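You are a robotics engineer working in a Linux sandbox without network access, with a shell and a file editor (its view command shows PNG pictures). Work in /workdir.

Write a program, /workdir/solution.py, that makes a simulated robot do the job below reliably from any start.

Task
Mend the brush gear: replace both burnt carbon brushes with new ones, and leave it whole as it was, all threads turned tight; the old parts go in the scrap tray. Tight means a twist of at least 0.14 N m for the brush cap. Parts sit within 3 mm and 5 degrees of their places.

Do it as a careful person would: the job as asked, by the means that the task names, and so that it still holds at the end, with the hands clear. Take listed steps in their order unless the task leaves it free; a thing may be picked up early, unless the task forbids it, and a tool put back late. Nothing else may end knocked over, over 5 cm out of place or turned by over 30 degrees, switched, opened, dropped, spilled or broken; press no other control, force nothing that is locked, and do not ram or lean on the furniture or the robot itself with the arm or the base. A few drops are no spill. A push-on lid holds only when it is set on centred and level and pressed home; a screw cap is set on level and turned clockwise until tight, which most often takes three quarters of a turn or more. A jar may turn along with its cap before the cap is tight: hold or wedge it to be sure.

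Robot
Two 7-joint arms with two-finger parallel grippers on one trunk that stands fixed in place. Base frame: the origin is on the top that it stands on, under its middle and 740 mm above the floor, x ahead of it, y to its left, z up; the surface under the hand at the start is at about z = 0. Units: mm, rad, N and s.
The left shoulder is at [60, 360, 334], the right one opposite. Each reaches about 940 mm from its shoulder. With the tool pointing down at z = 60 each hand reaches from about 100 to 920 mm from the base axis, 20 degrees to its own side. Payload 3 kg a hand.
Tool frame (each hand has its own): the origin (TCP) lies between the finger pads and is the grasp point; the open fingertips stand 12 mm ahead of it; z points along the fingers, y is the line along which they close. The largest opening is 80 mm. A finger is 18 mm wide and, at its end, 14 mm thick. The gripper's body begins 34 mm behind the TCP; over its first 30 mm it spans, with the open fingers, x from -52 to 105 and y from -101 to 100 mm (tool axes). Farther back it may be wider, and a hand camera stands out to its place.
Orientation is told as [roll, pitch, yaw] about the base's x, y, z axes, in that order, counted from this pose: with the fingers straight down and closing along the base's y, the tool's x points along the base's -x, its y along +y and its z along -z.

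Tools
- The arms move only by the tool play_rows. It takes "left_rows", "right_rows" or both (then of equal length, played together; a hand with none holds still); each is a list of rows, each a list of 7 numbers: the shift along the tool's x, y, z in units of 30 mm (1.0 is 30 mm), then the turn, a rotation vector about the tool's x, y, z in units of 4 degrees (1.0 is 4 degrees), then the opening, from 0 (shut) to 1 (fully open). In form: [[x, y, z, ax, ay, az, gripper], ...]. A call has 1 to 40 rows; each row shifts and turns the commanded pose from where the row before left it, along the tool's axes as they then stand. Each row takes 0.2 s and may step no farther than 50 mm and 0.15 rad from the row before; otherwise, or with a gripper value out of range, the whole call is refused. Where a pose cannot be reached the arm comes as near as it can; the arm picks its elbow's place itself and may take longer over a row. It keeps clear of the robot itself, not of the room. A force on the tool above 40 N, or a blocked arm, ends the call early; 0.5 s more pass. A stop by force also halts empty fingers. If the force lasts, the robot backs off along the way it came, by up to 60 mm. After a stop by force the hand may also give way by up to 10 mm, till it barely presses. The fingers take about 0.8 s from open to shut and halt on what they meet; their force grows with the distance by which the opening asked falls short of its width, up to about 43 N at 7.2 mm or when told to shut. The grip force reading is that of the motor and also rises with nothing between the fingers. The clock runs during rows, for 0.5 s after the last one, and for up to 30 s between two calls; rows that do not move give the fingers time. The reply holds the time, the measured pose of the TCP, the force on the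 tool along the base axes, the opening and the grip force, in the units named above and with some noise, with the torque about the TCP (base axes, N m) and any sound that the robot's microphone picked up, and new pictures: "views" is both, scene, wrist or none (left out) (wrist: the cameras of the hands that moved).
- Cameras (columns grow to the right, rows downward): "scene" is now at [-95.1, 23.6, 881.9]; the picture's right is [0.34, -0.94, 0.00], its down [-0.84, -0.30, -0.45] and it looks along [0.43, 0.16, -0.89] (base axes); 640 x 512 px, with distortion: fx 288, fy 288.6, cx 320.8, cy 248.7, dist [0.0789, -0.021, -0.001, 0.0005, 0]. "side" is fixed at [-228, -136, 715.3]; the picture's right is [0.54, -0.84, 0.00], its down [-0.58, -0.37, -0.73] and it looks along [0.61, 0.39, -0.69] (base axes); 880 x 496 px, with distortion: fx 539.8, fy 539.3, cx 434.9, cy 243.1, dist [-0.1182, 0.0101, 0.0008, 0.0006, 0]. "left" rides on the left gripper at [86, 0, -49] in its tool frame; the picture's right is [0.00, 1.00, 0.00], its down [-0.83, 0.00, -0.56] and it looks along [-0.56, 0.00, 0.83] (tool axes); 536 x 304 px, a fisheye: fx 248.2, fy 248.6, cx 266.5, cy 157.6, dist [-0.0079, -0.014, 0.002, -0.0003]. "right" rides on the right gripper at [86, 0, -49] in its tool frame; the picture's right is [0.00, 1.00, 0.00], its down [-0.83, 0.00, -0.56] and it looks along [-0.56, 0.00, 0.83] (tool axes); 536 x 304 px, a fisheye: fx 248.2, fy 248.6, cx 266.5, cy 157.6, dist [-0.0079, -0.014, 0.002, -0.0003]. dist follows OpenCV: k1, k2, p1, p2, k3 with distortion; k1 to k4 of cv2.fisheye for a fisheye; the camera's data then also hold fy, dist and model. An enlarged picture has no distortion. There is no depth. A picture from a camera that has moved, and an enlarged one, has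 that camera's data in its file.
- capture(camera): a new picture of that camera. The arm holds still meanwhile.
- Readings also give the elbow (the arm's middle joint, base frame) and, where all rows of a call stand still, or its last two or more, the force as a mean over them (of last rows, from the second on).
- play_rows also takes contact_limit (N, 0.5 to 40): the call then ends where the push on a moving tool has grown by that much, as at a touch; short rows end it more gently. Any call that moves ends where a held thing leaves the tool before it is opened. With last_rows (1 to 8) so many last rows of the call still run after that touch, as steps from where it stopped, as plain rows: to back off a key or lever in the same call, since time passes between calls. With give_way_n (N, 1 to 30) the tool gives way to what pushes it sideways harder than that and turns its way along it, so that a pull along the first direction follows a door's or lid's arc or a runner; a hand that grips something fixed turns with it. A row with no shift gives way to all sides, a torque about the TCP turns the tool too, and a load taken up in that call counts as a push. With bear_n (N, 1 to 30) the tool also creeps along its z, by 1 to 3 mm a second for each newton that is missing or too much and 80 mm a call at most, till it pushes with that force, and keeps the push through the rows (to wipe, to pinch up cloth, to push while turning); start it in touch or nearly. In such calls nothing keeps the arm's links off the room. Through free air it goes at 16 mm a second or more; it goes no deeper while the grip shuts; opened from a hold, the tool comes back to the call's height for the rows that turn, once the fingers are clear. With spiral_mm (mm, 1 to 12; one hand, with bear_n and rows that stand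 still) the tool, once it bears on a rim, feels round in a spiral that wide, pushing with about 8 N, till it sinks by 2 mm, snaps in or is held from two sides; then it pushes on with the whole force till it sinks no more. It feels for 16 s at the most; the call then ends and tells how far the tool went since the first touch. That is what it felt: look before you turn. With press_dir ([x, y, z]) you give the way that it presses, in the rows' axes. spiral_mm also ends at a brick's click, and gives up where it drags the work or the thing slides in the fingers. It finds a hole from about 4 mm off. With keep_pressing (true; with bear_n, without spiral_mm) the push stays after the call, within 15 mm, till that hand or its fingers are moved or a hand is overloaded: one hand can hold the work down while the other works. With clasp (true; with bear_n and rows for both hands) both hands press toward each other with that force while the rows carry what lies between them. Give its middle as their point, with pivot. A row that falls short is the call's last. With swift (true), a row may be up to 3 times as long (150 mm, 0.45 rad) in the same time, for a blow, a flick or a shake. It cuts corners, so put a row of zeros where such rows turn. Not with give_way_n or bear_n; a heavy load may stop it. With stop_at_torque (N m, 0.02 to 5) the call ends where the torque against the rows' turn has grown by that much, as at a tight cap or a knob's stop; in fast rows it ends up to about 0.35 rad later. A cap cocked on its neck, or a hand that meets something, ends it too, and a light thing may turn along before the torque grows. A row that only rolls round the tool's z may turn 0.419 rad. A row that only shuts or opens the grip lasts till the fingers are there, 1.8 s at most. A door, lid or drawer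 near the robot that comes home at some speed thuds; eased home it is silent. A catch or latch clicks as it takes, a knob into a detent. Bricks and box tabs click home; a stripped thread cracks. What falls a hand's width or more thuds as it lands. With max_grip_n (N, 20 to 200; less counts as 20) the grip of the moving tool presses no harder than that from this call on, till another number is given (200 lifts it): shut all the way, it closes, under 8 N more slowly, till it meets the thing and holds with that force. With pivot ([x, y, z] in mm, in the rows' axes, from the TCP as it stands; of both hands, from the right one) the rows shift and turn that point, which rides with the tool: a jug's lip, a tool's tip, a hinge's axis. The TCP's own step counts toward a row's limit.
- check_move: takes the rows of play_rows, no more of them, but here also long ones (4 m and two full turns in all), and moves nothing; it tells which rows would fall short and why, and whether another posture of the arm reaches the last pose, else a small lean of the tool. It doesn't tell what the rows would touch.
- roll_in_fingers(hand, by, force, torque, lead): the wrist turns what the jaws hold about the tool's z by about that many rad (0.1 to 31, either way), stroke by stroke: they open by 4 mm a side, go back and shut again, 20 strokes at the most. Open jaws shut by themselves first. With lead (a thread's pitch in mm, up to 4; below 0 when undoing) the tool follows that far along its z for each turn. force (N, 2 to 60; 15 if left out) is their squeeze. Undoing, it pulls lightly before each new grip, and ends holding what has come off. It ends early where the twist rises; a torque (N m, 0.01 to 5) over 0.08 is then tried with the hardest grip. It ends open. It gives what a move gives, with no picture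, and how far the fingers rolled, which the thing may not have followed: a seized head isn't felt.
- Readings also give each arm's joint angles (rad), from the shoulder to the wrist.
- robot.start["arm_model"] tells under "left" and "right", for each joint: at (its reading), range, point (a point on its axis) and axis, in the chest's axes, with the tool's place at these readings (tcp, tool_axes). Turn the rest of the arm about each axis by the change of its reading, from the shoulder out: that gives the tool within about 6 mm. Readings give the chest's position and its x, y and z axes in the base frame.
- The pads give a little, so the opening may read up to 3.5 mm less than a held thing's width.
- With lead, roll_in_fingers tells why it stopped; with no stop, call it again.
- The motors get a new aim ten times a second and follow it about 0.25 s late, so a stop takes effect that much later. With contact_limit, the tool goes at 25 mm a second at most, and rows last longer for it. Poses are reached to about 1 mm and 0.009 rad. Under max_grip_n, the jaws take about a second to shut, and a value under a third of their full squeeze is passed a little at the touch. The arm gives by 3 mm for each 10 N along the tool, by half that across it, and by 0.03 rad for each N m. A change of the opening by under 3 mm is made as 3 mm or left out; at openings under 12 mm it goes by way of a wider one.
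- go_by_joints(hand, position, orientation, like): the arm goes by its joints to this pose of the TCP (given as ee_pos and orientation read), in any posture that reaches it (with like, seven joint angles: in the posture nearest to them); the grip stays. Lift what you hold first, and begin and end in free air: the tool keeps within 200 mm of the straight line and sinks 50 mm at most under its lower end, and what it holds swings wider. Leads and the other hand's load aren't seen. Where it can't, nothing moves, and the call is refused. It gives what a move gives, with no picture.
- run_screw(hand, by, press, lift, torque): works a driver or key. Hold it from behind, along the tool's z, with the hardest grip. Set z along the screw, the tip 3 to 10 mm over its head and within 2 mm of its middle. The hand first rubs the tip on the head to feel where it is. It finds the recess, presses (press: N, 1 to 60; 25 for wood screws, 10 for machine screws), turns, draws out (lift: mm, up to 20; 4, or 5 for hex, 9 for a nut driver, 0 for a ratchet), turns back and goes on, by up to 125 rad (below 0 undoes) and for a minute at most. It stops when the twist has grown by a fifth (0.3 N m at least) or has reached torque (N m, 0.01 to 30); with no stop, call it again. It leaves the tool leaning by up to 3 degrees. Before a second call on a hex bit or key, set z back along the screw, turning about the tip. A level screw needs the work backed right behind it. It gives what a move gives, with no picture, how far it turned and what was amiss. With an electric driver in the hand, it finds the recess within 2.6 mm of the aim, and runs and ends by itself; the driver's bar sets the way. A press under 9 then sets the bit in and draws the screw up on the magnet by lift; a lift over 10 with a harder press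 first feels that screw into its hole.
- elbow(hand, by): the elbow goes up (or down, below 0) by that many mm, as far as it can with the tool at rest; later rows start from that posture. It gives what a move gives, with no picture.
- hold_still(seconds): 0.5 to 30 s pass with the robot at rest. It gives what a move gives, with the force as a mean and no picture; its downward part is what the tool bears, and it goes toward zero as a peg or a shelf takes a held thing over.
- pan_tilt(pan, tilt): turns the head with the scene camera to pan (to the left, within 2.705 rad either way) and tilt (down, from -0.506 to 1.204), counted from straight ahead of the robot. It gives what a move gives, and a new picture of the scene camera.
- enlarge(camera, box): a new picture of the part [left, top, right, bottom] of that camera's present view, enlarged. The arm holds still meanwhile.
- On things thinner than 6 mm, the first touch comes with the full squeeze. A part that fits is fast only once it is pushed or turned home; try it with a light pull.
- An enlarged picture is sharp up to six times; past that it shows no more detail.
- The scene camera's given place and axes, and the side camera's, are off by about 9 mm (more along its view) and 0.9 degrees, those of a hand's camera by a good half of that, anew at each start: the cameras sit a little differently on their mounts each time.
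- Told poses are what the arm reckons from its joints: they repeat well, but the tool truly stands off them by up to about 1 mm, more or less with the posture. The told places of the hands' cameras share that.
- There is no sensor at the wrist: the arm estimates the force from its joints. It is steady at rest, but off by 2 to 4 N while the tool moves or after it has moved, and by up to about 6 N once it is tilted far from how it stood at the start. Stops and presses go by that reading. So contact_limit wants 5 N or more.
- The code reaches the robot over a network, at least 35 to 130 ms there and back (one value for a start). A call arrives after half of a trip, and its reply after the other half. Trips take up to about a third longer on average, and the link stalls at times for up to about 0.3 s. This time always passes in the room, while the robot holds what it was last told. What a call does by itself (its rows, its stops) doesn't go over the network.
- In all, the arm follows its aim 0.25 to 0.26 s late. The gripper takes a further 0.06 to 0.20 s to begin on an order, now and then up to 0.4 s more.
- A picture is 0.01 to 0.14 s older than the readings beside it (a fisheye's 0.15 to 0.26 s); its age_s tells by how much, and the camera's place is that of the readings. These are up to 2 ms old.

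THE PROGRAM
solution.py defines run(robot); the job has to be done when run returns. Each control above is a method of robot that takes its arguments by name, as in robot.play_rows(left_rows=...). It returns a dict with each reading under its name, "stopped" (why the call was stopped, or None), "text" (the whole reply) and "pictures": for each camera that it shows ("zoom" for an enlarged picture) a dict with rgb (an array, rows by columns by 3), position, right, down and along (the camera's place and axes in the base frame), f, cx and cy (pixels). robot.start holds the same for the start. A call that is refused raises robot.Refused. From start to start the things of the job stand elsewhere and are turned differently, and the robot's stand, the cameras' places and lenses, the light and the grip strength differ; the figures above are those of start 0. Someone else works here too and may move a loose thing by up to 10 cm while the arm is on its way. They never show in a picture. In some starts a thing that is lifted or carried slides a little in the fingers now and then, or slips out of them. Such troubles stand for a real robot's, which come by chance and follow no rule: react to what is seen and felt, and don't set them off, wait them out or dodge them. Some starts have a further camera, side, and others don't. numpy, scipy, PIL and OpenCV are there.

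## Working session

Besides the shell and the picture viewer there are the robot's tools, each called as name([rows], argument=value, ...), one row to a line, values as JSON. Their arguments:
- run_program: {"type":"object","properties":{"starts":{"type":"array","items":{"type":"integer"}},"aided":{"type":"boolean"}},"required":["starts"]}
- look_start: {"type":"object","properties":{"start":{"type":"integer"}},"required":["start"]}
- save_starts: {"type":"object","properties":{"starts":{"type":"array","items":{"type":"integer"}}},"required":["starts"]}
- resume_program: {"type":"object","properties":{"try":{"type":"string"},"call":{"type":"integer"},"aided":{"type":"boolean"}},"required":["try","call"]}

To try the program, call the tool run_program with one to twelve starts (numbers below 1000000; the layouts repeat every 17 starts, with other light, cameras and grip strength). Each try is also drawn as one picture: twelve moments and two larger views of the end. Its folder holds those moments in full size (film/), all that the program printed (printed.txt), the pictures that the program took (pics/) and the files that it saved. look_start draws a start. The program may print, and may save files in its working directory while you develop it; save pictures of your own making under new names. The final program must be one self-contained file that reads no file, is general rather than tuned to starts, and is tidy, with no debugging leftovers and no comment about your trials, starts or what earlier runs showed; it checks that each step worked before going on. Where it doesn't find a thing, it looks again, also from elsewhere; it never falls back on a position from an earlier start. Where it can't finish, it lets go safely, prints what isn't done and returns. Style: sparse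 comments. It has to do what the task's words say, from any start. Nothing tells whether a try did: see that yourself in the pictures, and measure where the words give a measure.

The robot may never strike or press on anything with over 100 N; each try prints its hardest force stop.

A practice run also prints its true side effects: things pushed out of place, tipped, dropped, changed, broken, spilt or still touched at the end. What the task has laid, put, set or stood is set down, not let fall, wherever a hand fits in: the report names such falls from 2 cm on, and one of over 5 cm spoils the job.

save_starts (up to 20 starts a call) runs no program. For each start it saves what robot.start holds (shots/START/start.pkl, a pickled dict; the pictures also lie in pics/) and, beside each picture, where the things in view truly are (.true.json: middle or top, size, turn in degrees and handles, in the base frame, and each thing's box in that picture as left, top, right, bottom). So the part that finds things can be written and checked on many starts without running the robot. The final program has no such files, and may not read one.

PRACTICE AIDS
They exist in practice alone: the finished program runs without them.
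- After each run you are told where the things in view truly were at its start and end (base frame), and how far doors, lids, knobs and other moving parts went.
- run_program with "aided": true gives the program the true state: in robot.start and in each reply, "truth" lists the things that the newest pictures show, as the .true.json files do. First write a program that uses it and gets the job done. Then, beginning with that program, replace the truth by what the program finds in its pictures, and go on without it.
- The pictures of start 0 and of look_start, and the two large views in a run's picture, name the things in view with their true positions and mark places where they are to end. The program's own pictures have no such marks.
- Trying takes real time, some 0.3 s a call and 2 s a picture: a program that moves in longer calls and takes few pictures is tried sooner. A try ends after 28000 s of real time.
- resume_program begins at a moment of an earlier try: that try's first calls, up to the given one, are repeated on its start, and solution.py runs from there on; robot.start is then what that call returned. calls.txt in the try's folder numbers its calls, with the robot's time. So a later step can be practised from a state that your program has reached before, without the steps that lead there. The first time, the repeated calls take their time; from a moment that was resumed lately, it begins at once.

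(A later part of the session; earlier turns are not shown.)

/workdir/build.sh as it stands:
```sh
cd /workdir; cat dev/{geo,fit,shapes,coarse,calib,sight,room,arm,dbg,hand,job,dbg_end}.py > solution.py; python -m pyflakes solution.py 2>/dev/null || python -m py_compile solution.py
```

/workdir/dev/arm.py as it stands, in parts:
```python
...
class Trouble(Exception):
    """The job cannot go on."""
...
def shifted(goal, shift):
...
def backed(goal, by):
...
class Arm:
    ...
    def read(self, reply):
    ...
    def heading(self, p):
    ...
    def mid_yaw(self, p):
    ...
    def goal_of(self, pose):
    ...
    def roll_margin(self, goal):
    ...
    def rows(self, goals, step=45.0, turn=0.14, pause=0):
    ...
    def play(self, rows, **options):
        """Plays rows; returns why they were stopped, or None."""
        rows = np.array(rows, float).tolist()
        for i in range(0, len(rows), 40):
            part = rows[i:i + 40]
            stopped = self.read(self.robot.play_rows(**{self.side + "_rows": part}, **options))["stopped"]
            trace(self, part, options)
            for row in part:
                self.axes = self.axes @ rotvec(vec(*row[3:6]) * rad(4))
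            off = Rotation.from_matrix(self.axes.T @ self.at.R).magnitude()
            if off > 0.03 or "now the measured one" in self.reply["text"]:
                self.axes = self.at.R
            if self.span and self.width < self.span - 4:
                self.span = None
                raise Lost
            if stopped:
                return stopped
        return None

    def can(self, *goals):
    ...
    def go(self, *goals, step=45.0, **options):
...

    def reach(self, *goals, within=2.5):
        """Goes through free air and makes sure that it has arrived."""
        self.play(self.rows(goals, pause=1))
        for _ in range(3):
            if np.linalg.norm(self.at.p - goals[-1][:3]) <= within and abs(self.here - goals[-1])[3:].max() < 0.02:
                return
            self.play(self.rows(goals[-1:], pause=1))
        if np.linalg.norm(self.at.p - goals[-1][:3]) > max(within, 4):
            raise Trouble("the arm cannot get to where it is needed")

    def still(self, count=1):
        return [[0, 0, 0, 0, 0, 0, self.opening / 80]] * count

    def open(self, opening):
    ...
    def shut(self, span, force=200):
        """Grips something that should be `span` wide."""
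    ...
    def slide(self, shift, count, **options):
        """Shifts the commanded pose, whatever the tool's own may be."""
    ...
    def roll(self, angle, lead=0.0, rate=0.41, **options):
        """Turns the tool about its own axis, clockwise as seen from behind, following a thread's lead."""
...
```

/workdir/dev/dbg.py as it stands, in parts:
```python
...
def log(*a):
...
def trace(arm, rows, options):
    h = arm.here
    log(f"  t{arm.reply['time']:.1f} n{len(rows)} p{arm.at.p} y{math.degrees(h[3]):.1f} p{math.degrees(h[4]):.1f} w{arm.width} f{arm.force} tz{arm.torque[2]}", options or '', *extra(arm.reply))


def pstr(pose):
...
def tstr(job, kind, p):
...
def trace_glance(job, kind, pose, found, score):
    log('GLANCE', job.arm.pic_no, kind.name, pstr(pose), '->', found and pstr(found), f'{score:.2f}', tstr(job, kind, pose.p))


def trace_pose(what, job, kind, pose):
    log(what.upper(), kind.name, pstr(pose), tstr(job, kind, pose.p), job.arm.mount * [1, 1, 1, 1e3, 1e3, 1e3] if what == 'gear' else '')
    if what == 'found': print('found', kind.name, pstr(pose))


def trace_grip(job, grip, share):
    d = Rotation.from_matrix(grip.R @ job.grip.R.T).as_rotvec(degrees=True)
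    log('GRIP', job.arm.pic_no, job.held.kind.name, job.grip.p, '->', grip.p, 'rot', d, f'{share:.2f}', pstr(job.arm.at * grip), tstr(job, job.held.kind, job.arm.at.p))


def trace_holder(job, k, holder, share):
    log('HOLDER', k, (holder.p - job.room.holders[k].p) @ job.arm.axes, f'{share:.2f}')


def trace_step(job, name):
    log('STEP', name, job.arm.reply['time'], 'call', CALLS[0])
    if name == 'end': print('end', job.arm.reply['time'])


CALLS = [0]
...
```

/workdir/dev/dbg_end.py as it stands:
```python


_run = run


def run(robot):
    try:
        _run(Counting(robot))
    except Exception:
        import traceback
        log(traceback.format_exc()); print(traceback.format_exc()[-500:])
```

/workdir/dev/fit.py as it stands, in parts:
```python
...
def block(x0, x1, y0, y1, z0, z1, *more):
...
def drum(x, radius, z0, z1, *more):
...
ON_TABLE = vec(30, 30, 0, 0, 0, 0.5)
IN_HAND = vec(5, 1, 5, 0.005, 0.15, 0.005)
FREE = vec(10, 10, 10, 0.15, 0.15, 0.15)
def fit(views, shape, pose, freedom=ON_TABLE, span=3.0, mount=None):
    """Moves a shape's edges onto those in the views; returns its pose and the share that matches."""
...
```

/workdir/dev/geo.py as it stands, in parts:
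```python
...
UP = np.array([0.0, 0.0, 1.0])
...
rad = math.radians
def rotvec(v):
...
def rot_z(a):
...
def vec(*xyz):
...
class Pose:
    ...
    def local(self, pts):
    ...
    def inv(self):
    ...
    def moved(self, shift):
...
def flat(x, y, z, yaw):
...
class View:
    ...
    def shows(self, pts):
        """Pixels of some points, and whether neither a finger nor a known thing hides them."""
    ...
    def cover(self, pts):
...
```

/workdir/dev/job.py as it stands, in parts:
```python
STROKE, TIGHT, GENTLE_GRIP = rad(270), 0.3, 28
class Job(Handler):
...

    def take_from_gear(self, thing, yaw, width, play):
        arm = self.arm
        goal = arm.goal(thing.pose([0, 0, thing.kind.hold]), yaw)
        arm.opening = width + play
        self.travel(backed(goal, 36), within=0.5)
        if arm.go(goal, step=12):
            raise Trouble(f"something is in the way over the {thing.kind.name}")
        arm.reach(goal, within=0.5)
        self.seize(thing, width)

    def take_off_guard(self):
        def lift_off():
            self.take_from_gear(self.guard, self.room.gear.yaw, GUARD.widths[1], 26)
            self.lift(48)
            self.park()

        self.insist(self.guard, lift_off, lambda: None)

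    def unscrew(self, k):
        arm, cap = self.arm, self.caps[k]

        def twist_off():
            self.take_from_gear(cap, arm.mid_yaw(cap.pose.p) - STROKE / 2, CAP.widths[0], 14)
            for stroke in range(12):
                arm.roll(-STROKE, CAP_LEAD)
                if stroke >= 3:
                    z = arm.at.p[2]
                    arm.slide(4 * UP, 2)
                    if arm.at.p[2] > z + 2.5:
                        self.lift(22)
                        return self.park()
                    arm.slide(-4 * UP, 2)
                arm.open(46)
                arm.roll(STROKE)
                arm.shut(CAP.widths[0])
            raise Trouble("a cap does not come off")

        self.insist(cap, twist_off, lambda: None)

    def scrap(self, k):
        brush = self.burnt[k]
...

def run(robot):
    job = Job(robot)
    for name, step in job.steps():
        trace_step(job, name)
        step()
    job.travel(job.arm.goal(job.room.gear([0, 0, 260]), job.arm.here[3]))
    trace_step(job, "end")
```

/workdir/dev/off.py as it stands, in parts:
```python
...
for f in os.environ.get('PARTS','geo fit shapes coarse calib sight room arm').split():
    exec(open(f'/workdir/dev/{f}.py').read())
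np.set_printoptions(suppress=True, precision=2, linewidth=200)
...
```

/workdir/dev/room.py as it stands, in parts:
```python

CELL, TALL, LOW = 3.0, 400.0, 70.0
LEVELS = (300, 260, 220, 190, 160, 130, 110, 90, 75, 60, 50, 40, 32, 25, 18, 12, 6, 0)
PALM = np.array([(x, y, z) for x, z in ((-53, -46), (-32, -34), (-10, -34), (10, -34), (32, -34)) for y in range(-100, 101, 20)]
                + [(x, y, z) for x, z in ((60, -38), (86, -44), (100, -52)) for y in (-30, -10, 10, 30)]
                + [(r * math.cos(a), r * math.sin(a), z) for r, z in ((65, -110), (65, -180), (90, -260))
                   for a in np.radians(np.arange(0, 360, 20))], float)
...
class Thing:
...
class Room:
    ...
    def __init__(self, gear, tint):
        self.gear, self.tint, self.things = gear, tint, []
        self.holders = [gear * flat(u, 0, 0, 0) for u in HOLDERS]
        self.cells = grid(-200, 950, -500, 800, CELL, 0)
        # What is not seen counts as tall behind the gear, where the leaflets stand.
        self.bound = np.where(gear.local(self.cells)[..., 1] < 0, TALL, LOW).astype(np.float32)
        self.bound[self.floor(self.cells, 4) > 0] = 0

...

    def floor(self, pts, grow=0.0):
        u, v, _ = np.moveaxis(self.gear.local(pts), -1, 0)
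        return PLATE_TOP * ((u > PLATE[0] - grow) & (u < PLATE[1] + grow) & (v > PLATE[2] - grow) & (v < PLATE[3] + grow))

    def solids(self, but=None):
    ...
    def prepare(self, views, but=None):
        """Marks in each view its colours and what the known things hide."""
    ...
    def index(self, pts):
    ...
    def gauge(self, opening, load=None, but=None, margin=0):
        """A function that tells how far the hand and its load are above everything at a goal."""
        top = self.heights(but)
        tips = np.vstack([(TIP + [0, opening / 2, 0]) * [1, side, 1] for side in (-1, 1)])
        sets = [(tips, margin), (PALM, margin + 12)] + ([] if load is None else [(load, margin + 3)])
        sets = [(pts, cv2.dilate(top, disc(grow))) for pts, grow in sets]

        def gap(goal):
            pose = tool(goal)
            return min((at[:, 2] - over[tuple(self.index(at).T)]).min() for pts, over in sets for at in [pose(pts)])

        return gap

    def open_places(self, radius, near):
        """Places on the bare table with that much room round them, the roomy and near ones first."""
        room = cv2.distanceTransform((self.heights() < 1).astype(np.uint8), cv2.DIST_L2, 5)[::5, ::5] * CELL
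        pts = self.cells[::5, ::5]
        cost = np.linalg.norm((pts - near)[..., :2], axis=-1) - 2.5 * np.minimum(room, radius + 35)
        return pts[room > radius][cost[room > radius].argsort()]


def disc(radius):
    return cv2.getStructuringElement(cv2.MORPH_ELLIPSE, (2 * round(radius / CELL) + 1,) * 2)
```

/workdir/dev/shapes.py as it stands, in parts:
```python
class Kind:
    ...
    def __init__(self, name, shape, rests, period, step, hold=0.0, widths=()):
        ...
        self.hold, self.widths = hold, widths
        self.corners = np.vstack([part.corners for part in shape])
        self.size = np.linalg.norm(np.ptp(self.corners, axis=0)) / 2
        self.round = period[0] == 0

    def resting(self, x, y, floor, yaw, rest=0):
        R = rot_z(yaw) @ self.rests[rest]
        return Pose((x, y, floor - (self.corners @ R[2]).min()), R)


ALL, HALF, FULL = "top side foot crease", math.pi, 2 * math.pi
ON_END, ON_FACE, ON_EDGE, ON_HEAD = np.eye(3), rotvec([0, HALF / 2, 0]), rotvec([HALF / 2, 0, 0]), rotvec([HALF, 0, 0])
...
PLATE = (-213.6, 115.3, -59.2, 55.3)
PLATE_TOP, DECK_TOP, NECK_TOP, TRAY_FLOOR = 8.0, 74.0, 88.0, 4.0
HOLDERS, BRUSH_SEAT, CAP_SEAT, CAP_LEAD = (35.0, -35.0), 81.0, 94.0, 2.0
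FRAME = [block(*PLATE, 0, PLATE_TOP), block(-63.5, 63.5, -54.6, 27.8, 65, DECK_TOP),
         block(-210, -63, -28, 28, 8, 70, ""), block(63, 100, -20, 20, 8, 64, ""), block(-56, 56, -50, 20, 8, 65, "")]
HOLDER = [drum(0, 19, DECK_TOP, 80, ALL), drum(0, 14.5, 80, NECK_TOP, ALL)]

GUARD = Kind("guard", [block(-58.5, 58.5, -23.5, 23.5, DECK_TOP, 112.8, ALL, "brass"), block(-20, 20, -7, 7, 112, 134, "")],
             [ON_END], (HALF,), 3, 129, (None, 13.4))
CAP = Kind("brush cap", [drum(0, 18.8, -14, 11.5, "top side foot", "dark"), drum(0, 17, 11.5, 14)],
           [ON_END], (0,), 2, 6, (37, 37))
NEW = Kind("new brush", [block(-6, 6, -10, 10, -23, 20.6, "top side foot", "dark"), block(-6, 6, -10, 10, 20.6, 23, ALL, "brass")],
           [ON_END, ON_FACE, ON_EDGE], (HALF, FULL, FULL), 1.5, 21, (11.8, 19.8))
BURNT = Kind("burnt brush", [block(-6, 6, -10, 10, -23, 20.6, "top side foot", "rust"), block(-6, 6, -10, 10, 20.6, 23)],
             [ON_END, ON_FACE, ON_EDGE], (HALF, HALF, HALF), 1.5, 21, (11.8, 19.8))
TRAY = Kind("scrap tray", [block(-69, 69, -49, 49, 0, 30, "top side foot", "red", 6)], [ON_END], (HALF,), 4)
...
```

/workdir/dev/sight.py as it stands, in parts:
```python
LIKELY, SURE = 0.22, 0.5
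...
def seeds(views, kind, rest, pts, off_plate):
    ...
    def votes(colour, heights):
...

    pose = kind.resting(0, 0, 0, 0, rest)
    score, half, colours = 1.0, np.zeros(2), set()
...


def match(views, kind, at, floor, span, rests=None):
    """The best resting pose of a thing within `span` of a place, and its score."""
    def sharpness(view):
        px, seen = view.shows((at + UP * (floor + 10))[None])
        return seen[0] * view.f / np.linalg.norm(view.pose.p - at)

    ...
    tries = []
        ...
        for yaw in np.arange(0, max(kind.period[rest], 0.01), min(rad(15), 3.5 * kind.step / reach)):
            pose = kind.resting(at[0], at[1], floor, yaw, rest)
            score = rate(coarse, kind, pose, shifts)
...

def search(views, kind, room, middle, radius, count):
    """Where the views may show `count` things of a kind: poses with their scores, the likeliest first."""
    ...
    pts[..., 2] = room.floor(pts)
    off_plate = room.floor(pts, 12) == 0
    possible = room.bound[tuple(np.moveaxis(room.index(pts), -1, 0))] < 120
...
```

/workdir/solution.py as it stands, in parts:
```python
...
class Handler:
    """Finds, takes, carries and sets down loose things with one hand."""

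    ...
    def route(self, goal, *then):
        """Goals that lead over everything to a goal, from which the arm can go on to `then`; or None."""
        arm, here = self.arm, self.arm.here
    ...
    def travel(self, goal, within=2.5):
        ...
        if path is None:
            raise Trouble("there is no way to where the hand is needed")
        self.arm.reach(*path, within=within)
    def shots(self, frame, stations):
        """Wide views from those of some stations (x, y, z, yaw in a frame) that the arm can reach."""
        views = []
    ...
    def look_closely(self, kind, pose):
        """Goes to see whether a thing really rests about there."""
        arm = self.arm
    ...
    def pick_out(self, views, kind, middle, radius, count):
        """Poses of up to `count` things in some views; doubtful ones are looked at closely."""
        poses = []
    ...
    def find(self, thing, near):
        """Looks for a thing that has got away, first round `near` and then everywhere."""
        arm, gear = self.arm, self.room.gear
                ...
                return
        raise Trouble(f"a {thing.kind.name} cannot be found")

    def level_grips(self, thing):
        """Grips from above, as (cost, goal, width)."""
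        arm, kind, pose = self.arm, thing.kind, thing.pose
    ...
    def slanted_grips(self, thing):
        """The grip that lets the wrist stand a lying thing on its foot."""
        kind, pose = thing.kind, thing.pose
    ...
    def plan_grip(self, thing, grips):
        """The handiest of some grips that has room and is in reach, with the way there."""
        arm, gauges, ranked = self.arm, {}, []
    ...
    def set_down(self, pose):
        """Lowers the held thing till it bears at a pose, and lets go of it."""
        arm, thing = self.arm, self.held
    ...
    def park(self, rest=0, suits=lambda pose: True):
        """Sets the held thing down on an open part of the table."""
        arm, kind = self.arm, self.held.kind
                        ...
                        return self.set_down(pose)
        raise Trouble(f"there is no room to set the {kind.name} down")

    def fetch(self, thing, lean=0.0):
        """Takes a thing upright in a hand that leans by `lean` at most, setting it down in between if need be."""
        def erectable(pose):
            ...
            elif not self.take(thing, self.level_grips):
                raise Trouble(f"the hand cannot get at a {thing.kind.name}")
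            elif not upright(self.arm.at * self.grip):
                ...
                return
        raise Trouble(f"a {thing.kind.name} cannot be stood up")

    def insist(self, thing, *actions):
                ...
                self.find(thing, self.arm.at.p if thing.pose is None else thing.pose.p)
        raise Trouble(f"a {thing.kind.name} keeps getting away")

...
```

```bash
cd /workdir; python - <<'E'
import re
def sub(f,*pairs):
    s=open(f'/workdir/dev/{f}.py').read()
    for a,b in zip(pairs[::2],pairs[1::2]):
        assert a in s,(f,a)
        s=s.replace(a,b)
    open(f'/workdir/dev/{f}.py','w').write(s)
sub('shapes','''    def resting(self, x, y, floor, yaw, rest=0):
        R = rot_z(yaw) @ self.rests[rest]
''','''    def resting(self, x, y, floor, yaw, rest=np.eye(3)):
        R = rot_z(yaw) @ rest
''','''        self.size = np''','''        self.skin = np.vstack([self.corners] + [part.skin[:, 0] for part in shape])
        self.size = np''',
'HOLDER = [drum(0, 19, DECK_TOP, 80, ALL), drum(0, 14.5, 80, NECK_TOP, ALL)]',
'''HOLDER = [drum(0, 18.5, DECK_TOP, 80, "top crease"), drum(0, 14.5, 80, NECK_TOP, "top"),
          block(-6.5, 6.5, -10.5, 10.5, NECK_TOP - 1, NECK_TOP, "top crease", None, 1.0)]''',
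'drum(0, 17, 11.5, 14)]','drum(0, 17, 11.5, 14, "top")]',
'block(-6, 6, -10, 10, 20.6, 23, ALL, "brass")','block(-6, 6, -10, 10, 20.6, 23, ALL, "brass", 2)',
'block(63, 100, -20, 20, 8, 64, "")','block(63, 99, -20, 20, 8, 64, "")')
sub('sight','kind.resting(0, 0, 0, 0, rest)','kind.resting(0, 0, 0, 0, kind.rests[rest])','floor, yaw, rest)','floor, yaw, kind.rests[rest])',
'''        px, seen = view.shows((at + UP * (floor + 10))[None])
        return seen[0] * view.f''','''        _, seen = view.shows(at + np.outer([floor + 10, floor + 45], UP))
        return seen.any() * view.f''',
'off_plate = room.floor(pts, 12) == 0','off_plate = ~room.on_plate(pts, 12) | (pts[..., 2] > PLATE_TOP)')
sub('room','3.0, 400.0, 70.0','3.0, 400.0, 34.0',
'((-53, -46), (-32, -34), (-10, -34), (10, -34), (32, -34)) for y in range(-100, 101, 20)]','''((-53, -46), (-40, -42), (-27, -36), (-14, -34), (0, -34), (14, -34), (27, -36), (40, -40))
                 for y in np.linspace(-100, 100, 18)]''',
'((60, -38), (86, -44), (100, -52)) for y in (-30, -10, 10, 30)]','((55, -38), (70, -41), (86, -44), (100, -52)) for y in range(-30, 31, 12)]',
'(PALM, margin + 12)','(PALM, margin + 7)',
'[..., 1] < 0, TALL','[..., 1] < PLATE[2], TALL','self.bound[self.floor(self.cells, 4) > 0] = 0','self.bound[self.on_plate(self.cells, 4)] = 0',
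'''    def floor(self, pts, grow=0.0):
        u, v, _ = np.moveaxis(self.gear.local(pts), -1, 0)
        return PLATE_TOP * ((u > PLATE[0] - grow) & (u < PLATE[1] + grow) & (v > PLATE[2] - grow) & (v < PLATE[3] + grow))
''','''    def on_plate(self, pts, grow=0.0):
        return over(FRAME[0], self.gear, pts, grow)

    def floor(self, pts):
        """The height at which a thing would rest."""
        floor = np.maximum(PLATE_TOP * self.on_plate(pts), DECK_TOP * over(FRAME[1], self.gear, pts))
        for tray in self.things:
            if tray.kind is TRAY and tray.pose is not None:
                floor = np.maximum(floor, TRAY_FLOOR * over(TRAY.shape[0], tray.pose, pts))
        return floor
''','''def disc(radius):''','''def over(part, pose, pts, grow=0.0):
    at = pose.local(pts)[..., :2]
    return ((at > part.corners.min(0)[:2] - grow) & (at < part.corners.max(0)[:2] + grow)).all(-1)


def disc(radius):''',
'over[tuple(self.index(at).T)]).min() for pts, over in sets','under[tuple(self.index(at).T)]).min() for pts, under in sets',
'2.5 * np.minimum(room, radius + 35)','3 * np.minimum(room, radius + 20)')
s=open('/workdir/dev/arm.py').read()
a=s.index('    def reach('); b=s.index('    def still(')
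s=s[:a]+'''    def reach(self, *goals, within=4.0):
        """Goes through free air and makes sure that it has arrived."""
        self.play(self.rows(goals, pause=1))
        for _ in range(2):
            if np.linalg.norm(self.at.p - goals[-1][:3]) > within / 2 or abs(self.here - goals[-1])[3:].max() > 0.02:
                self.play(self.rows(goals[-1:], pause=1))
        if np.linalg.norm(self.at.p - goals[-1][:3]) > within:
            raise Trouble("the arm cannot get to where it is needed")

'''+s[b:]
s=s.replace("            trace(self, part, options)\n","").replace("            if self.span and self.width","            trace(self, part, options)\n            if self.span and self.width")
open('/workdir/dev/arm.py','w').write(s)
sub('fit','IN_HAND = vec(5, 1, 5, 0.005, 0.15, 0.005)','SNUG, SLID = vec(1, 0.7, 1.5, 0, 0.004, 0), vec(5, 0.7, 8, 0, 0.15, 0)\nSEATED = vec(0.5, 0.5, 6, 0, 0, 0)')
E
cat > dev/hand.py <<'E'


CLEAR, HOVER, SLANT = 14.0, 48.0, rad(50)
APPROACH = [(40, -200, 340, 90), (0, 0, 340, 0)]
RING = [(0, 0, 230, yaw) for yaw in (-80, 5, 95, 185)]
BEYOND = [(230, 90, 290, 170), (130, 150, 290, 60)]
FURTHER = [(-20, 190, 290, -60), (-120, 60, 290, 100), (330, 150, 290, 20), (200, 260, 290, 0), (-150, -80, 340, 0)]


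def upright(pose):
    return pose.R[2, 2] > 0.9


def squared(R, way):
    """The nearest orientation that has one of its axes along `way`."""
    axis = max([*R.T, *-R.T], key=lambda a: a @ way)
    return Rotation.align_vectors([way], [axis])[0].as_matrix() @ R


def apart(one, other):
    return np.linalg.norm((one - other) * [1, 1, 1, 40, 40])


class Handler:
    """Finds, takes, carries and sets down loose things with one hand."""

    def __init__(self, robot):
        self.robot, self.arm = robot, Arm(robot, "right")
        self.room = self.held = self.grip = None

    @property
    def load(self):
        return None if self.held is None else self.grip(self.held.kind.skin)

    def route(self, goal, *then):
        """Goals that lead over everything to a goal, from which the arm can go on to `then`; or None."""
        arm, here = self.arm, self.arm.here
        gap = self.room.gauge(max(arm.width, arm.opening), self.load, margin=6)
        hub = np.r_[self.room.gear([0, 40, 0]), (here[3] + goal[3]) / 2, 0]
        for via in ([], [np.r_[here[:3], goal[3:]]], [np.r_[goal[:3], here[3:]]], [hub]):
            z = max(here[2], goal[2])
            stops = [np.r_[stop[:2], z, stop[3:]] for stop in (here, *via, goal)]
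            line = np.vstack([np.linspace(a, b, 2 + int(np.abs((b - a) * [1, 1, 1, 110, 110]).max() / 9))
                              for a, b in zip(stops, stops[1:])])
            rise = max(0, CLEAR - min(map(gap, line)))
            path = [shifted(stop, rise * UP) for stop in stops] + [goal]
            if z + rise < 400:
                if arm.can(*path, *then):
                    return path
                if not via and not arm.can(hub + [0, 0, 250, 0, 0], goal, *then):
                    break
        return None

    def travel(self, goal):
        path = self.route(goal)
        if path is None:
            raise Trouble("there is no way to where the hand is needed")
        self.arm.reach(*path)

    def shots(self, frame, stations):
        """Wide views from those of some stations (x, y, z, yaw in a frame) that the arm can reach."""
        views = []
        for *at, yaw in stations:
            goal = self.arm.goal(frame(at), frame.yaw + rad(yaw))
            path = self.route(goal) if self.room else [goal] * self.arm.can(goal)
            if path:
                self.arm.reach(*path, within=60)
                views.append(self.look())
        return views

    def look(self, at=None, size=0.0):
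        view = self.arm.look(at, size)
        if self.held:
            view.cover(self.arm.at(self.load))
        return view

    def glance(self, kind, pose, span, but=None):
        """Looks from where the hand is for a thing near a pose; returns its pose and score."""
        box = pose(kind.corners)
        views = self.room.prepare([self.look(box.mean(0), 1.3 * kind.size + span + 15)], but)
        found, score = match(views, kind, pose.p * [1, 1, 0], box[:, 2].min(), span)
        trace_glance(self, kind, pose, found, score)
        return found, score

    def look_closely(self, kind, pose):
        """Goes to see whether a thing really rests about there."""
        arm, box = self.arm, pose(kind.corners)
        for turn in (0, 80, -80):
            yaw = arm.heading(pose.p) + rad(turn)
            for back in (40, 110):
                at = np.r_[box.mean(0)[:2], box[:, 2].max()] + rot_z(yaw) @ [-back, 0, 90 + back / 2]
                path = self.route(arm.goal(at, yaw, -rad(back - 40) / 4))
                if path:
                    arm.reach(*path, within=30)
                    found, score = self.glance(kind, pose, 12)
                    if score > 0.38:
                        return found
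                    break
        return None

    def pick_out(self, views, kind, middle, radius, count):
        """Poses of up to `count` things in some views; doubtful ones are looked at closely."""
        poses = []
        for pose, score in search(self.room.prepare(views), kind, self.room, middle, radius, count):
            if len(poses) < count:
                pose = pose if score > (0.35 if kind is TRAY else SURE) else self.look_closely(kind, pose)
                if pose is not None and all(np.linalg.norm(pose.p - other.p) > 11 for other in poses):
                    poses.append(pose)
        return poses

    def find(self, thing, near):
        """Looks for a thing that has got away, first round `near` and then everywhere."""
        arm, gear = self.arm, self.room.gear
        thing.pose = None
        if self.held is thing:
            self.held = None
        if self.held is None:
            arm.open(80)
        trace_pose("lost", self, thing.kind, Pose(near, np.eye(3)))
        around = [(-50, 0, 250, 0), (-30, -40, 250, 100), (-30, 40, 250, -80)]
        rounds = [(flat(*near[:2], 0, arm.heading(near)), around, near, 200),
                  (gear, RING[::3] + BEYOND + APPROACH[::-1], gear([60, 60, 0]), 420), (gear, FURTHER, gear([60, 60, 0]), 480)]
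        views = []
        for frame, stations, middle, radius in rounds:
            views += self.shots(frame, stations)
            for thing.pose in self.pick_out(views, thing.kind, middle, radius, 1):
                trace_pose("found", self, thing.kind, thing.pose)
                return
        raise Trouble(f"a {thing.kind.name} cannot be found")

    def level_grips(self, thing):
        """Grips from above, as (cost, goal, width)."""
        arm, kind, pose = self.arm, thing.kind, thing.pose
        if kind.round:
            ways = [(arm.mid_yaw(pose.p) + rad(turn), kind.widths[0], 0) for turn in range(-120, 121, 30)]
        else:
            ways = [(math.atan2(side[1], side[0]) + turn, width, 0.5 * axis)
                    for axis, (side, width) in enumerate(zip(pose.R.T, kind.widths)) if width and abs(side[2]) < 0.3
                    for turn in (HALF / 2, -HALF / 2)]
        if upright(pose):
            places = [(pose([0, 0, kind.hold]), 0)]
        else:
            z = max(pose.p[2], pose(kind.corners)[:, 2].min() + 15)
            places = [(np.r_[pose([0, 0, along])[:2], z], abs(along) / 12) for along in range(-16, 17, 4)]
        return [(extra + more + abs(pitch) / 8, arm.goal(at, yaw, rad(pitch)), width)
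                for at, more in places for yaw, width, extra in ways for pitch in (0, 12, -12, 25, -25, 35, -35)]

    def slanted_grips(self, thing):
        """The grip that lets the wrist stand a lying thing on its foot."""
        kind, pose = thing.kind, thing.pose
        at = np.r_[pose([0, 0, kind.corners[:, 2].max() - 6])[:2], max(pose.p[2], pose(kind.corners)[:, 2].min() + 16.5)]
        width = kind.widths[int(abs(pose.R[2, 1]) < abs(pose.R[2, 0]))]
        return [(0, self.arm.goal(at, math.atan2(pose.R[1, 2], pose.R[0, 2]), SLANT), width)]

    def plan_grip(self, thing, grips):
        """The handiest of some grips that has room and is in reach, with the way there."""
        arm, ranked = self.arm, []
        gauge = functools.cache(lambda opening: self.room.gauge(opening, but=thing))
        for cost, goal, width in grips(thing):
            for play in (24, 12):
                gap = min(gauge(width + play)(backed(goal, back)) for back in (0, 15, 30))
                if gap > 0.5 and arm.roll_margin(goal) > -0.1:
                    cost += (play < 20) + max(0, 8 - gap) / 16 + 2 * max(0, 0.4 - arm.roll_margin(goal))
                    ranked.append((cost + 0.1 * abs(goal[3] - arm.here[3]), goal, width, width + play))
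                    break
        for _, goal, width, opening in sorted(ranked, key=lambda r: r[0])[:30]:
            path = self.route(backed(goal, HOVER), goal)
            if path:
                return path, goal, width, opening
        return None

    def take(self, thing, grips):
        """Grips a thing after a last look at it; False if none of the grips will do."""
        arm = self.arm
        for _ in range(4):
            plan = self.plan_grip(thing, grips)
            if plan is None:
                return False
            path, planned, width, arm.opening = plan
            arm.reach(*path)
            was, (pose, score) = thing.pose, self.glance(thing.kind, thing.pose, 9, thing)
            if score < 0.3:
                raise Lost
            thing.pose = pose
            if upright(pose) == upright(was):
                _, goal, width = min(grips(thing), key=lambda grip: apart(grip[1], planned))
                if apart(goal, planned) < 6:
                    arm.go(backed(goal, 30))
                    self.seize(thing, goal, width)
                    self.lift(12)
                    return True
        raise Lost

    def seize(self, thing, goal, width):
        arm = self.arm
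        try:
            if arm.go(goal, step=10) or np.linalg.norm(arm.at.p - goal[:3]) > 3:
                raise Lost
            arm.shut(width)
        except Lost:
            self.let_go(width)
            raise
        grip = arm.at.inv() * thing.pose
        # The jaws centre and square what they shut on.
        self.held, self.grip = thing, Pose(grip.p * [1, 0, 1], grip.R if thing.kind.round else squared(grip.R, vec(0, 1, 0)))
        thing.pose = None

    def lift(self, height):
        self.arm.slide(height * UP, math.ceil(height / 6))

    def let_go(self, width, back=40):
        self.arm.open(width + 18)
        self.held = None
        self.arm.go(backed(self.arm.here, back), step=20)

    def look_at_load(self):
        """Sees whether the held thing has slid in the fingers, and notes its pose there."""
        kind = self.held.kind
        view = self.arm.look(self.arm.at(self.load).mean(0), 1.3 * kind.size + 22)
        own = copy.copy(view)
        own.told = self.arm.at.inv() * view.told
        grip, share = fit([own], kind.shape, self.grip, SNUG, 2)
        starts = [Pose((0, 0, z), rotvec([0, a, 0])) * self.grip for z in (0, 5, 10) for a in (0, 0.15, -0.15)]
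        slid, slid_share = max((fit([own], kind.shape, start, SLID, 3) for start in starts), key=lambda t: t[1])
        trace_grip(self, grip, share, slid, slid_share)
        self.grip = slid if slid_share > max(share + 0.15, 0.6) else grip
        view.cover(self.arm.at(self.load))
        return view

    def goal_for(self, pose):
        return self.arm.goal_of(pose * self.grip.inv())

    def set_down(self, pose):
        """Lowers the held thing till it bears at a pose, and lets go of it."""
        arm, thing = self.arm, self.held
        self.travel(shifted(self.goal_for(pose), 22 * UP))
        self.look_at_load()
        goal = self.goal_for(pose)
        arm.go(shifted(goal, 6 * UP), step=10)
        arm.go(shifted(goal, -8 * UP), step=1.5, contact_limit=6)
        thing.pose = pose
        self.let_go(arm.width)

    def park(self, rest=ON_END, suits=lambda pose: True):
        """Sets the held thing down on an open part of the table."""
        arm, kind = self.arm, self.held.kind
        gap, room_for = self.room.gauge(arm.width + 24, margin=3), self.room.gauge(0, self.load, margin=12)
        yaws = arm.here[3] + np.radians([0, 45, -45, 90, -90, 135, -135, 180]) - self.goal_for(kind.resting(0, 0, 0, 0, rest))[3]
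        failed = []
        for at in self.room.open_places(min(kind.size, 25) + 20, self.room.gear([0, 50, 0])):
            if not 300 < math.dist(at[:2], arm.shoulder) < 760 or any(math.dist(at, other) < 50 for other in failed):
                continue
            options = [(pose, self.goal_for(pose)) for pose in (kind.resting(*at, yaw, rest) for yaw in yaws)]
            options = [(pose, goal) for pose, goal in options
                       if arm.roll_margin(goal) > 0.3 and gap(goal) > 1 and room_for(goal) > -2 and suits(pose)]
            for pose, goal in options[:2]:
                if self.route(shifted(goal, 22 * UP), goal, backed(goal, HOVER)):
                    return self.set_down(pose)
            failed += [at] * bool(options)
        raise Trouble(f"there is no room to set the {kind.name} down")

    def fetch(self, thing, lean=0.0):
        """Takes a thing upright in a hand that leans by `lean` at most, setting it down in between if need be."""
        def erectable(pose):
            _, goal, _ = self.slanted_grips(Thing(thing.kind, pose))[0]
            return math.cos(goal[3] - self.arm.heading(goal)) < 0.3 and self.arm.roll_margin(goal) > 0.4 and gap(goal) > 1.5

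        for _ in range(5):
            if not upright(thing.pose) and self.take(thing, self.slanted_grips):
                self.park()
            elif not self.take(thing, self.level_grips):
                raise Trouble(f"the hand cannot get at a {thing.kind.name}")
            elif not upright(self.arm.at * self.grip):
                gap = self.room.gauge(45, margin=6)
                self.park(squared((self.arm.at * self.grip).R, UP), erectable)
            elif abs(self.arm.here[4]) > lean + 0.05:
                self.park()
            else:
                return
        raise Trouble(f"a {thing.kind.name} cannot be stood up")

    def insist(self, thing, first, again=None):
        """Does something with a thing; whenever the thing gets away, finds it and tries again."""
        for action in [first] + [again or first] * 4:
            try:
                return action()
            except Lost:
                self.find(thing, self.arm.at.p if thing.pose is None else thing.pose.p)
        raise Trouble(f"a {thing.kind.name} keeps getting away")
E
python - <<'E'
s=open('/workdir/dev/job.py').read()
a=s.index('    def take_from_gear'); b=s.index('def run(robot)')
s=s[:a]+'''    def take_from_gear(self, thing, yaw, width, play):
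        arm = self.arm
        goal = arm.goal(thing.pose([0, 0, thing.kind.hold]), yaw)
        arm.opening = width + play
        self.travel(backed(goal, 45))
        arm.go(backed(goal, 25))
        self.seize(thing, goal, width)

    def clear_away(self, thing):
        if self.room.on_plate(thing.pose(thing.kind.corners), 5).any():
            self.fetch(thing, rad(35))
            self.park()

    def sits(self, thing):
        """Whether a look shows a thing at the height of its seat."""
        box = thing.pose(thing.kind.corners)
        views = self.room.prepare([self.look(box.mean(0), thing.kind.size + 20)], thing)
        pose, share = max((fit(views, thing.kind.shape, thing.pose.moved(z * UP), SEATED, 3) for z in (0, 4, 8)),
                          key=lambda found: found[1])
        trace_sits(self, thing, pose, share)
        return share > 0.4 and abs(pose.p[2] - thing.pose.p[2]) < 2.5

    def take_off_guard(self):
        def lift_off():
            self.take_from_gear(self.guard, self.room.gear.yaw, GUARD.widths[1], 26)
            self.lift(48)
            self.park()

        self.insist(self.guard, lift_off, lambda: self.clear_away(self.guard))

    def unscrew(self, k):
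        arm, cap = self.arm, self.caps[k]

        def twist_off():
            self.take_from_gear(cap, arm.mid_yaw(cap.pose.p) - STROKE / 2, CAP.widths[0], 14)
            for stroke in range(12):
                arm.roll(-STROKE, CAP_LEAD)
                if stroke >= 3:
                    z = arm.at.p[2]
                    arm.slide(4 * UP, 2)
                    if arm.at.p[2] > z + 2.5:
                        self.lift(22)
                        return self.park()
                    arm.slide(-4 * UP, 2)
                arm.open(46)
                arm.roll(STROKE)
                arm.shut(CAP.widths[0])
            raise Trouble("a cap does not come off")

        self.insist(cap, twist_off, lambda: self.clear_away(cap))

    def scrap(self, k):
        brush = self.burnt[k]

        def pull_out():
            self.take_from_gear(brush, self.room.gear.yaw + HALF / 2, BURNT.widths[0], 18)
            self.lift(42)
            self.put_in_tray(k)

        def gather():
            if not over(TRAY.shape[0], self.tray.pose, brush.pose(BURNT.corners)).all():
                if not self.take(brush, self.level_grips):
                    raise Trouble("the hand cannot get at a burnt brush")
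                self.put_in_tray(k)

        self.insist(brush, pull_out, gather)

    def put_in_tray(self, k):
        arm, tray = self.arm, self.tray
        rest = squared((arm.at * self.grip).R, UP)
        for _ in range(4):
            pose = BURNT.resting(*tray.pose([(-26, 26)[k], 0, TRAY_FLOOR]), 0, rest)
            self.travel(shifted(self.goal_for(pose), 95 * UP))
            was, (seen, score) = tray.pose, self.glance(TRAY, tray.pose, 16, tray)
            if score < 0.3:
                self.find(tray, was.p)
            elif np.linalg.norm(seen.p - was.p) > 12:
                tray.pose = seen
            else:
                return self.set_down(pose)
        raise Trouble("the scrap tray does not stay in its place")

    def fit_brush(self, k):
        arm, brush, holder = self.arm, self.new[k], self.room.holders[k]

        def push_in():
            self.fetch(brush, rad(25))
            seat = max((holder * flat(0, 0, BRUSH_SEAT, turn) for turn in (0, HALF)),
                       key=lambda pose: arm.roll_margin(self.goal_for(pose)))
            for _ in range(4):
                self.travel(shifted(self.goal_for(seat), 54 * UP))
                slot, share = fit([self.look_at_load()], HOLDER, holder, vec(2, 2, 0, 0, 0, 0), 2)
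                trace_holder(self, k, slot, share)
                goal = self.goal_for(seat.moved((slot.p - holder.p) * (share > 0.5)))
                arm.go(shifted(goal, 43 * UP), step=10)
                arm.go(shifted(goal, 34 * UP), step=5)
                arm.go(shifted(goal, -2 * UP), step=2, contact_limit=6)
                if arm.at.p[2] > goal[2] + 3:
                    arm.play(arm.still(2), bear_n=10, spiral_mm=3, press_dir=(-UP @ arm.axes).tolist())
                if arm.at.p[2] < goal[2] + 3:
                    brush.pose = seat
                    self.let_go(arm.width)
                    if self.sits(brush):
                        return
                    raise Lost
                self.lift(goal[2] + 45 - arm.at.p[2])
            raise Trouble("a new brush does not go into its holder")

        self.insist(brush, push_in)

    def screw_on(self, k):
        arm, cap = self.arm, self.caps[k]
        seat = self.room.holders[k].moved(CAP_SEAT * UP)
        start = arm.mid_yaw(seat.p) + STROKE / 2

        def set_on():
            self.fetch(cap)
            turned = Pose(seat.p, rot_z(start - self.goal_for(seat)[3]) @ seat.R)
            for _ in range(3):
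                self.travel(shifted(self.goal_for(turned), 42 * UP))
                self.look_at_load()
                goal = self.goal_for(turned)
                arm.go(shifted(goal, 28 * UP), step=10)
                arm.go(shifted(goal, 4 * UP), step=2, contact_limit=5)
                if arm.at.p[2] < goal[2] + 13:
                    return
            raise Trouble("a cap does not go onto its neck")

        self.insist(cap, set_on)
        stops = 0
        for stroke in range(14):
            arm.shut(CAP.widths[0], GENTLE_GRIP)
            stopped = arm.roll(STROKE, 0, 0.41 if stroke < 3 and not stops else 0.2, bear_n=5, stop_at_torque=TIGHT)
            stops = 0 if not stopped else stops + 1 if start - arm.here[3] < rad(35) else 1
            arm.open(46)
            if stops > 1:
                cap.pose = seat
                self.let_go(CAP.widths[0] - 9)
                if self.sits(cap):
                    return
                raise Trouble("a cap sticks before it is down")
            arm.roll(arm.here[3] - start)
            arm.go(np.r_[seat([0, 0, CAP.hold + max(0, 7 - 1.5 * stroke)]), start, 0])
        raise Trouble("a cap does not tighten")

    def put_on_guard(self):
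        arm, guard = self.arm, self.guard

        def press_on():
            self.fetch(guard)
            seat = min((self.room.gear * flat(0, 0, 0, turn) for turn in (0, HALF)),
                       key=lambda pose: abs(self.goal_for(pose)[3] - arm.here[3]))
            for _ in range(3):
                self.travel(shifted(self.goal_for(seat), 54 * UP))
                self.look_at_load()
                goal = self.goal_for(seat)
                arm.go(shifted(goal, 40 * UP), step=10)
                if not arm.go(shifted(goal, 10 * UP), step=5, contact_limit=8):
                    arm.play(arm.still(12), bear_n=28)
                    if "snap" in arm.reply["text"]:
                        guard.pose = seat
                        self.let_go(arm.width, 70)
                        self.sits(guard)
                        return
                self.lift(goal[2] + 50 - arm.at.p[2])
            raise Trouble("the guard does not snap home")

        self.insist(guard, press_on)


'''+s[b:]
open('/workdir/dev/job.py','w').write(s)
s=open('/workdir/dev/dbg.py').read()
a=s.index('def trace_grip'); b=s.index('def trace_holder')
s=s[:a]+'''def trace_grip(job, grip, share, slid, slid_share):
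    d = [Rotation.from_matrix(g.R @ job.grip.R.T).as_rotvec(degrees=True)[1] for g in (grip, slid)]
    log('GRIP', job.arm.pic_no, job.held.kind.name, job.grip.p, '->', grip.p - job.grip.p, f'{d[0]:.1f} {share:.2f} or', slid.p - job.grip.p, f'{d[1]:.1f} {slid_share:.2f}', pstr(job.arm.at * grip), tstr(job, job.held.kind, job.arm.at.p))
    keep('grip', job, kind=job.held.kind.name)


def trace_sits(job, thing, pose, share):
    log('SITS', job.arm.pic_no, thing.kind.name, pose.p - thing.pose.p, f'{share:.2f}', tstr(job, thing.kind, pose.p))
    keep('sits', job, kind=thing.kind.name)


def keep(what, job, **more):
    import pickle
    P = lambda p: None if p is None else (p.p, p.R)
    r = job.room
    d = dict(what=what, call=CALLS[0], at=P(job.arm.at), width=job.arm.width, mount=job.arm.mount, grip=P(job.grip), truth=job.arm.truth, **more)
    if r is not None:
        d.update(gear=P(r.gear), tint=r.tint, things=[(t.kind.name, P(t.pose)) for t in r.things])
        if what == 'step' and 'guard' in more['name']: d['bound'] = r.bound.astype(np.int16)
    with open('keep.pkl', 'ab') as f: pickle.dump(d, f)


'''+s[b:]
s=s.replace("    if name == 'end':","    keep('step', job, name=name)\n    if name == 'end':")
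s=s.replace("f'{score:.2f}', tstr(job, kind, pose.p))\n","f'{score:.2f}', tstr(job, kind, pose.p))\n    keep('glance', job, kind=kind.name, pose=(pose.p, pose.R))\n")
s=s.replace("    if what == 'found': print('found', kind.name, pstr(pose))","    if what in ('lost', 'found'): print(what, kind.name, pstr(pose), job.arm.reply['time']); keep(what, job, kind=kind.name)")
s=s.replace("*extra(arm.reply))","*[e.replace('; the commanded pose is now the measured one', '').split('; the commanded pose now')[0] for e in extra(arm.reply)])")
open('/workdir/dev/dbg.py','w').write(s)
s=open('/workdir/dev/dbg_end.py').read()
s=s.replace("print(traceback.format_exc()[-500:])","print(traceback.format_exc().strip().split('\\n')[-1])")
open('/workdir/dev/dbg_end.py','w').write(s)
E
bash build.sh
```

```text
(no output)
```

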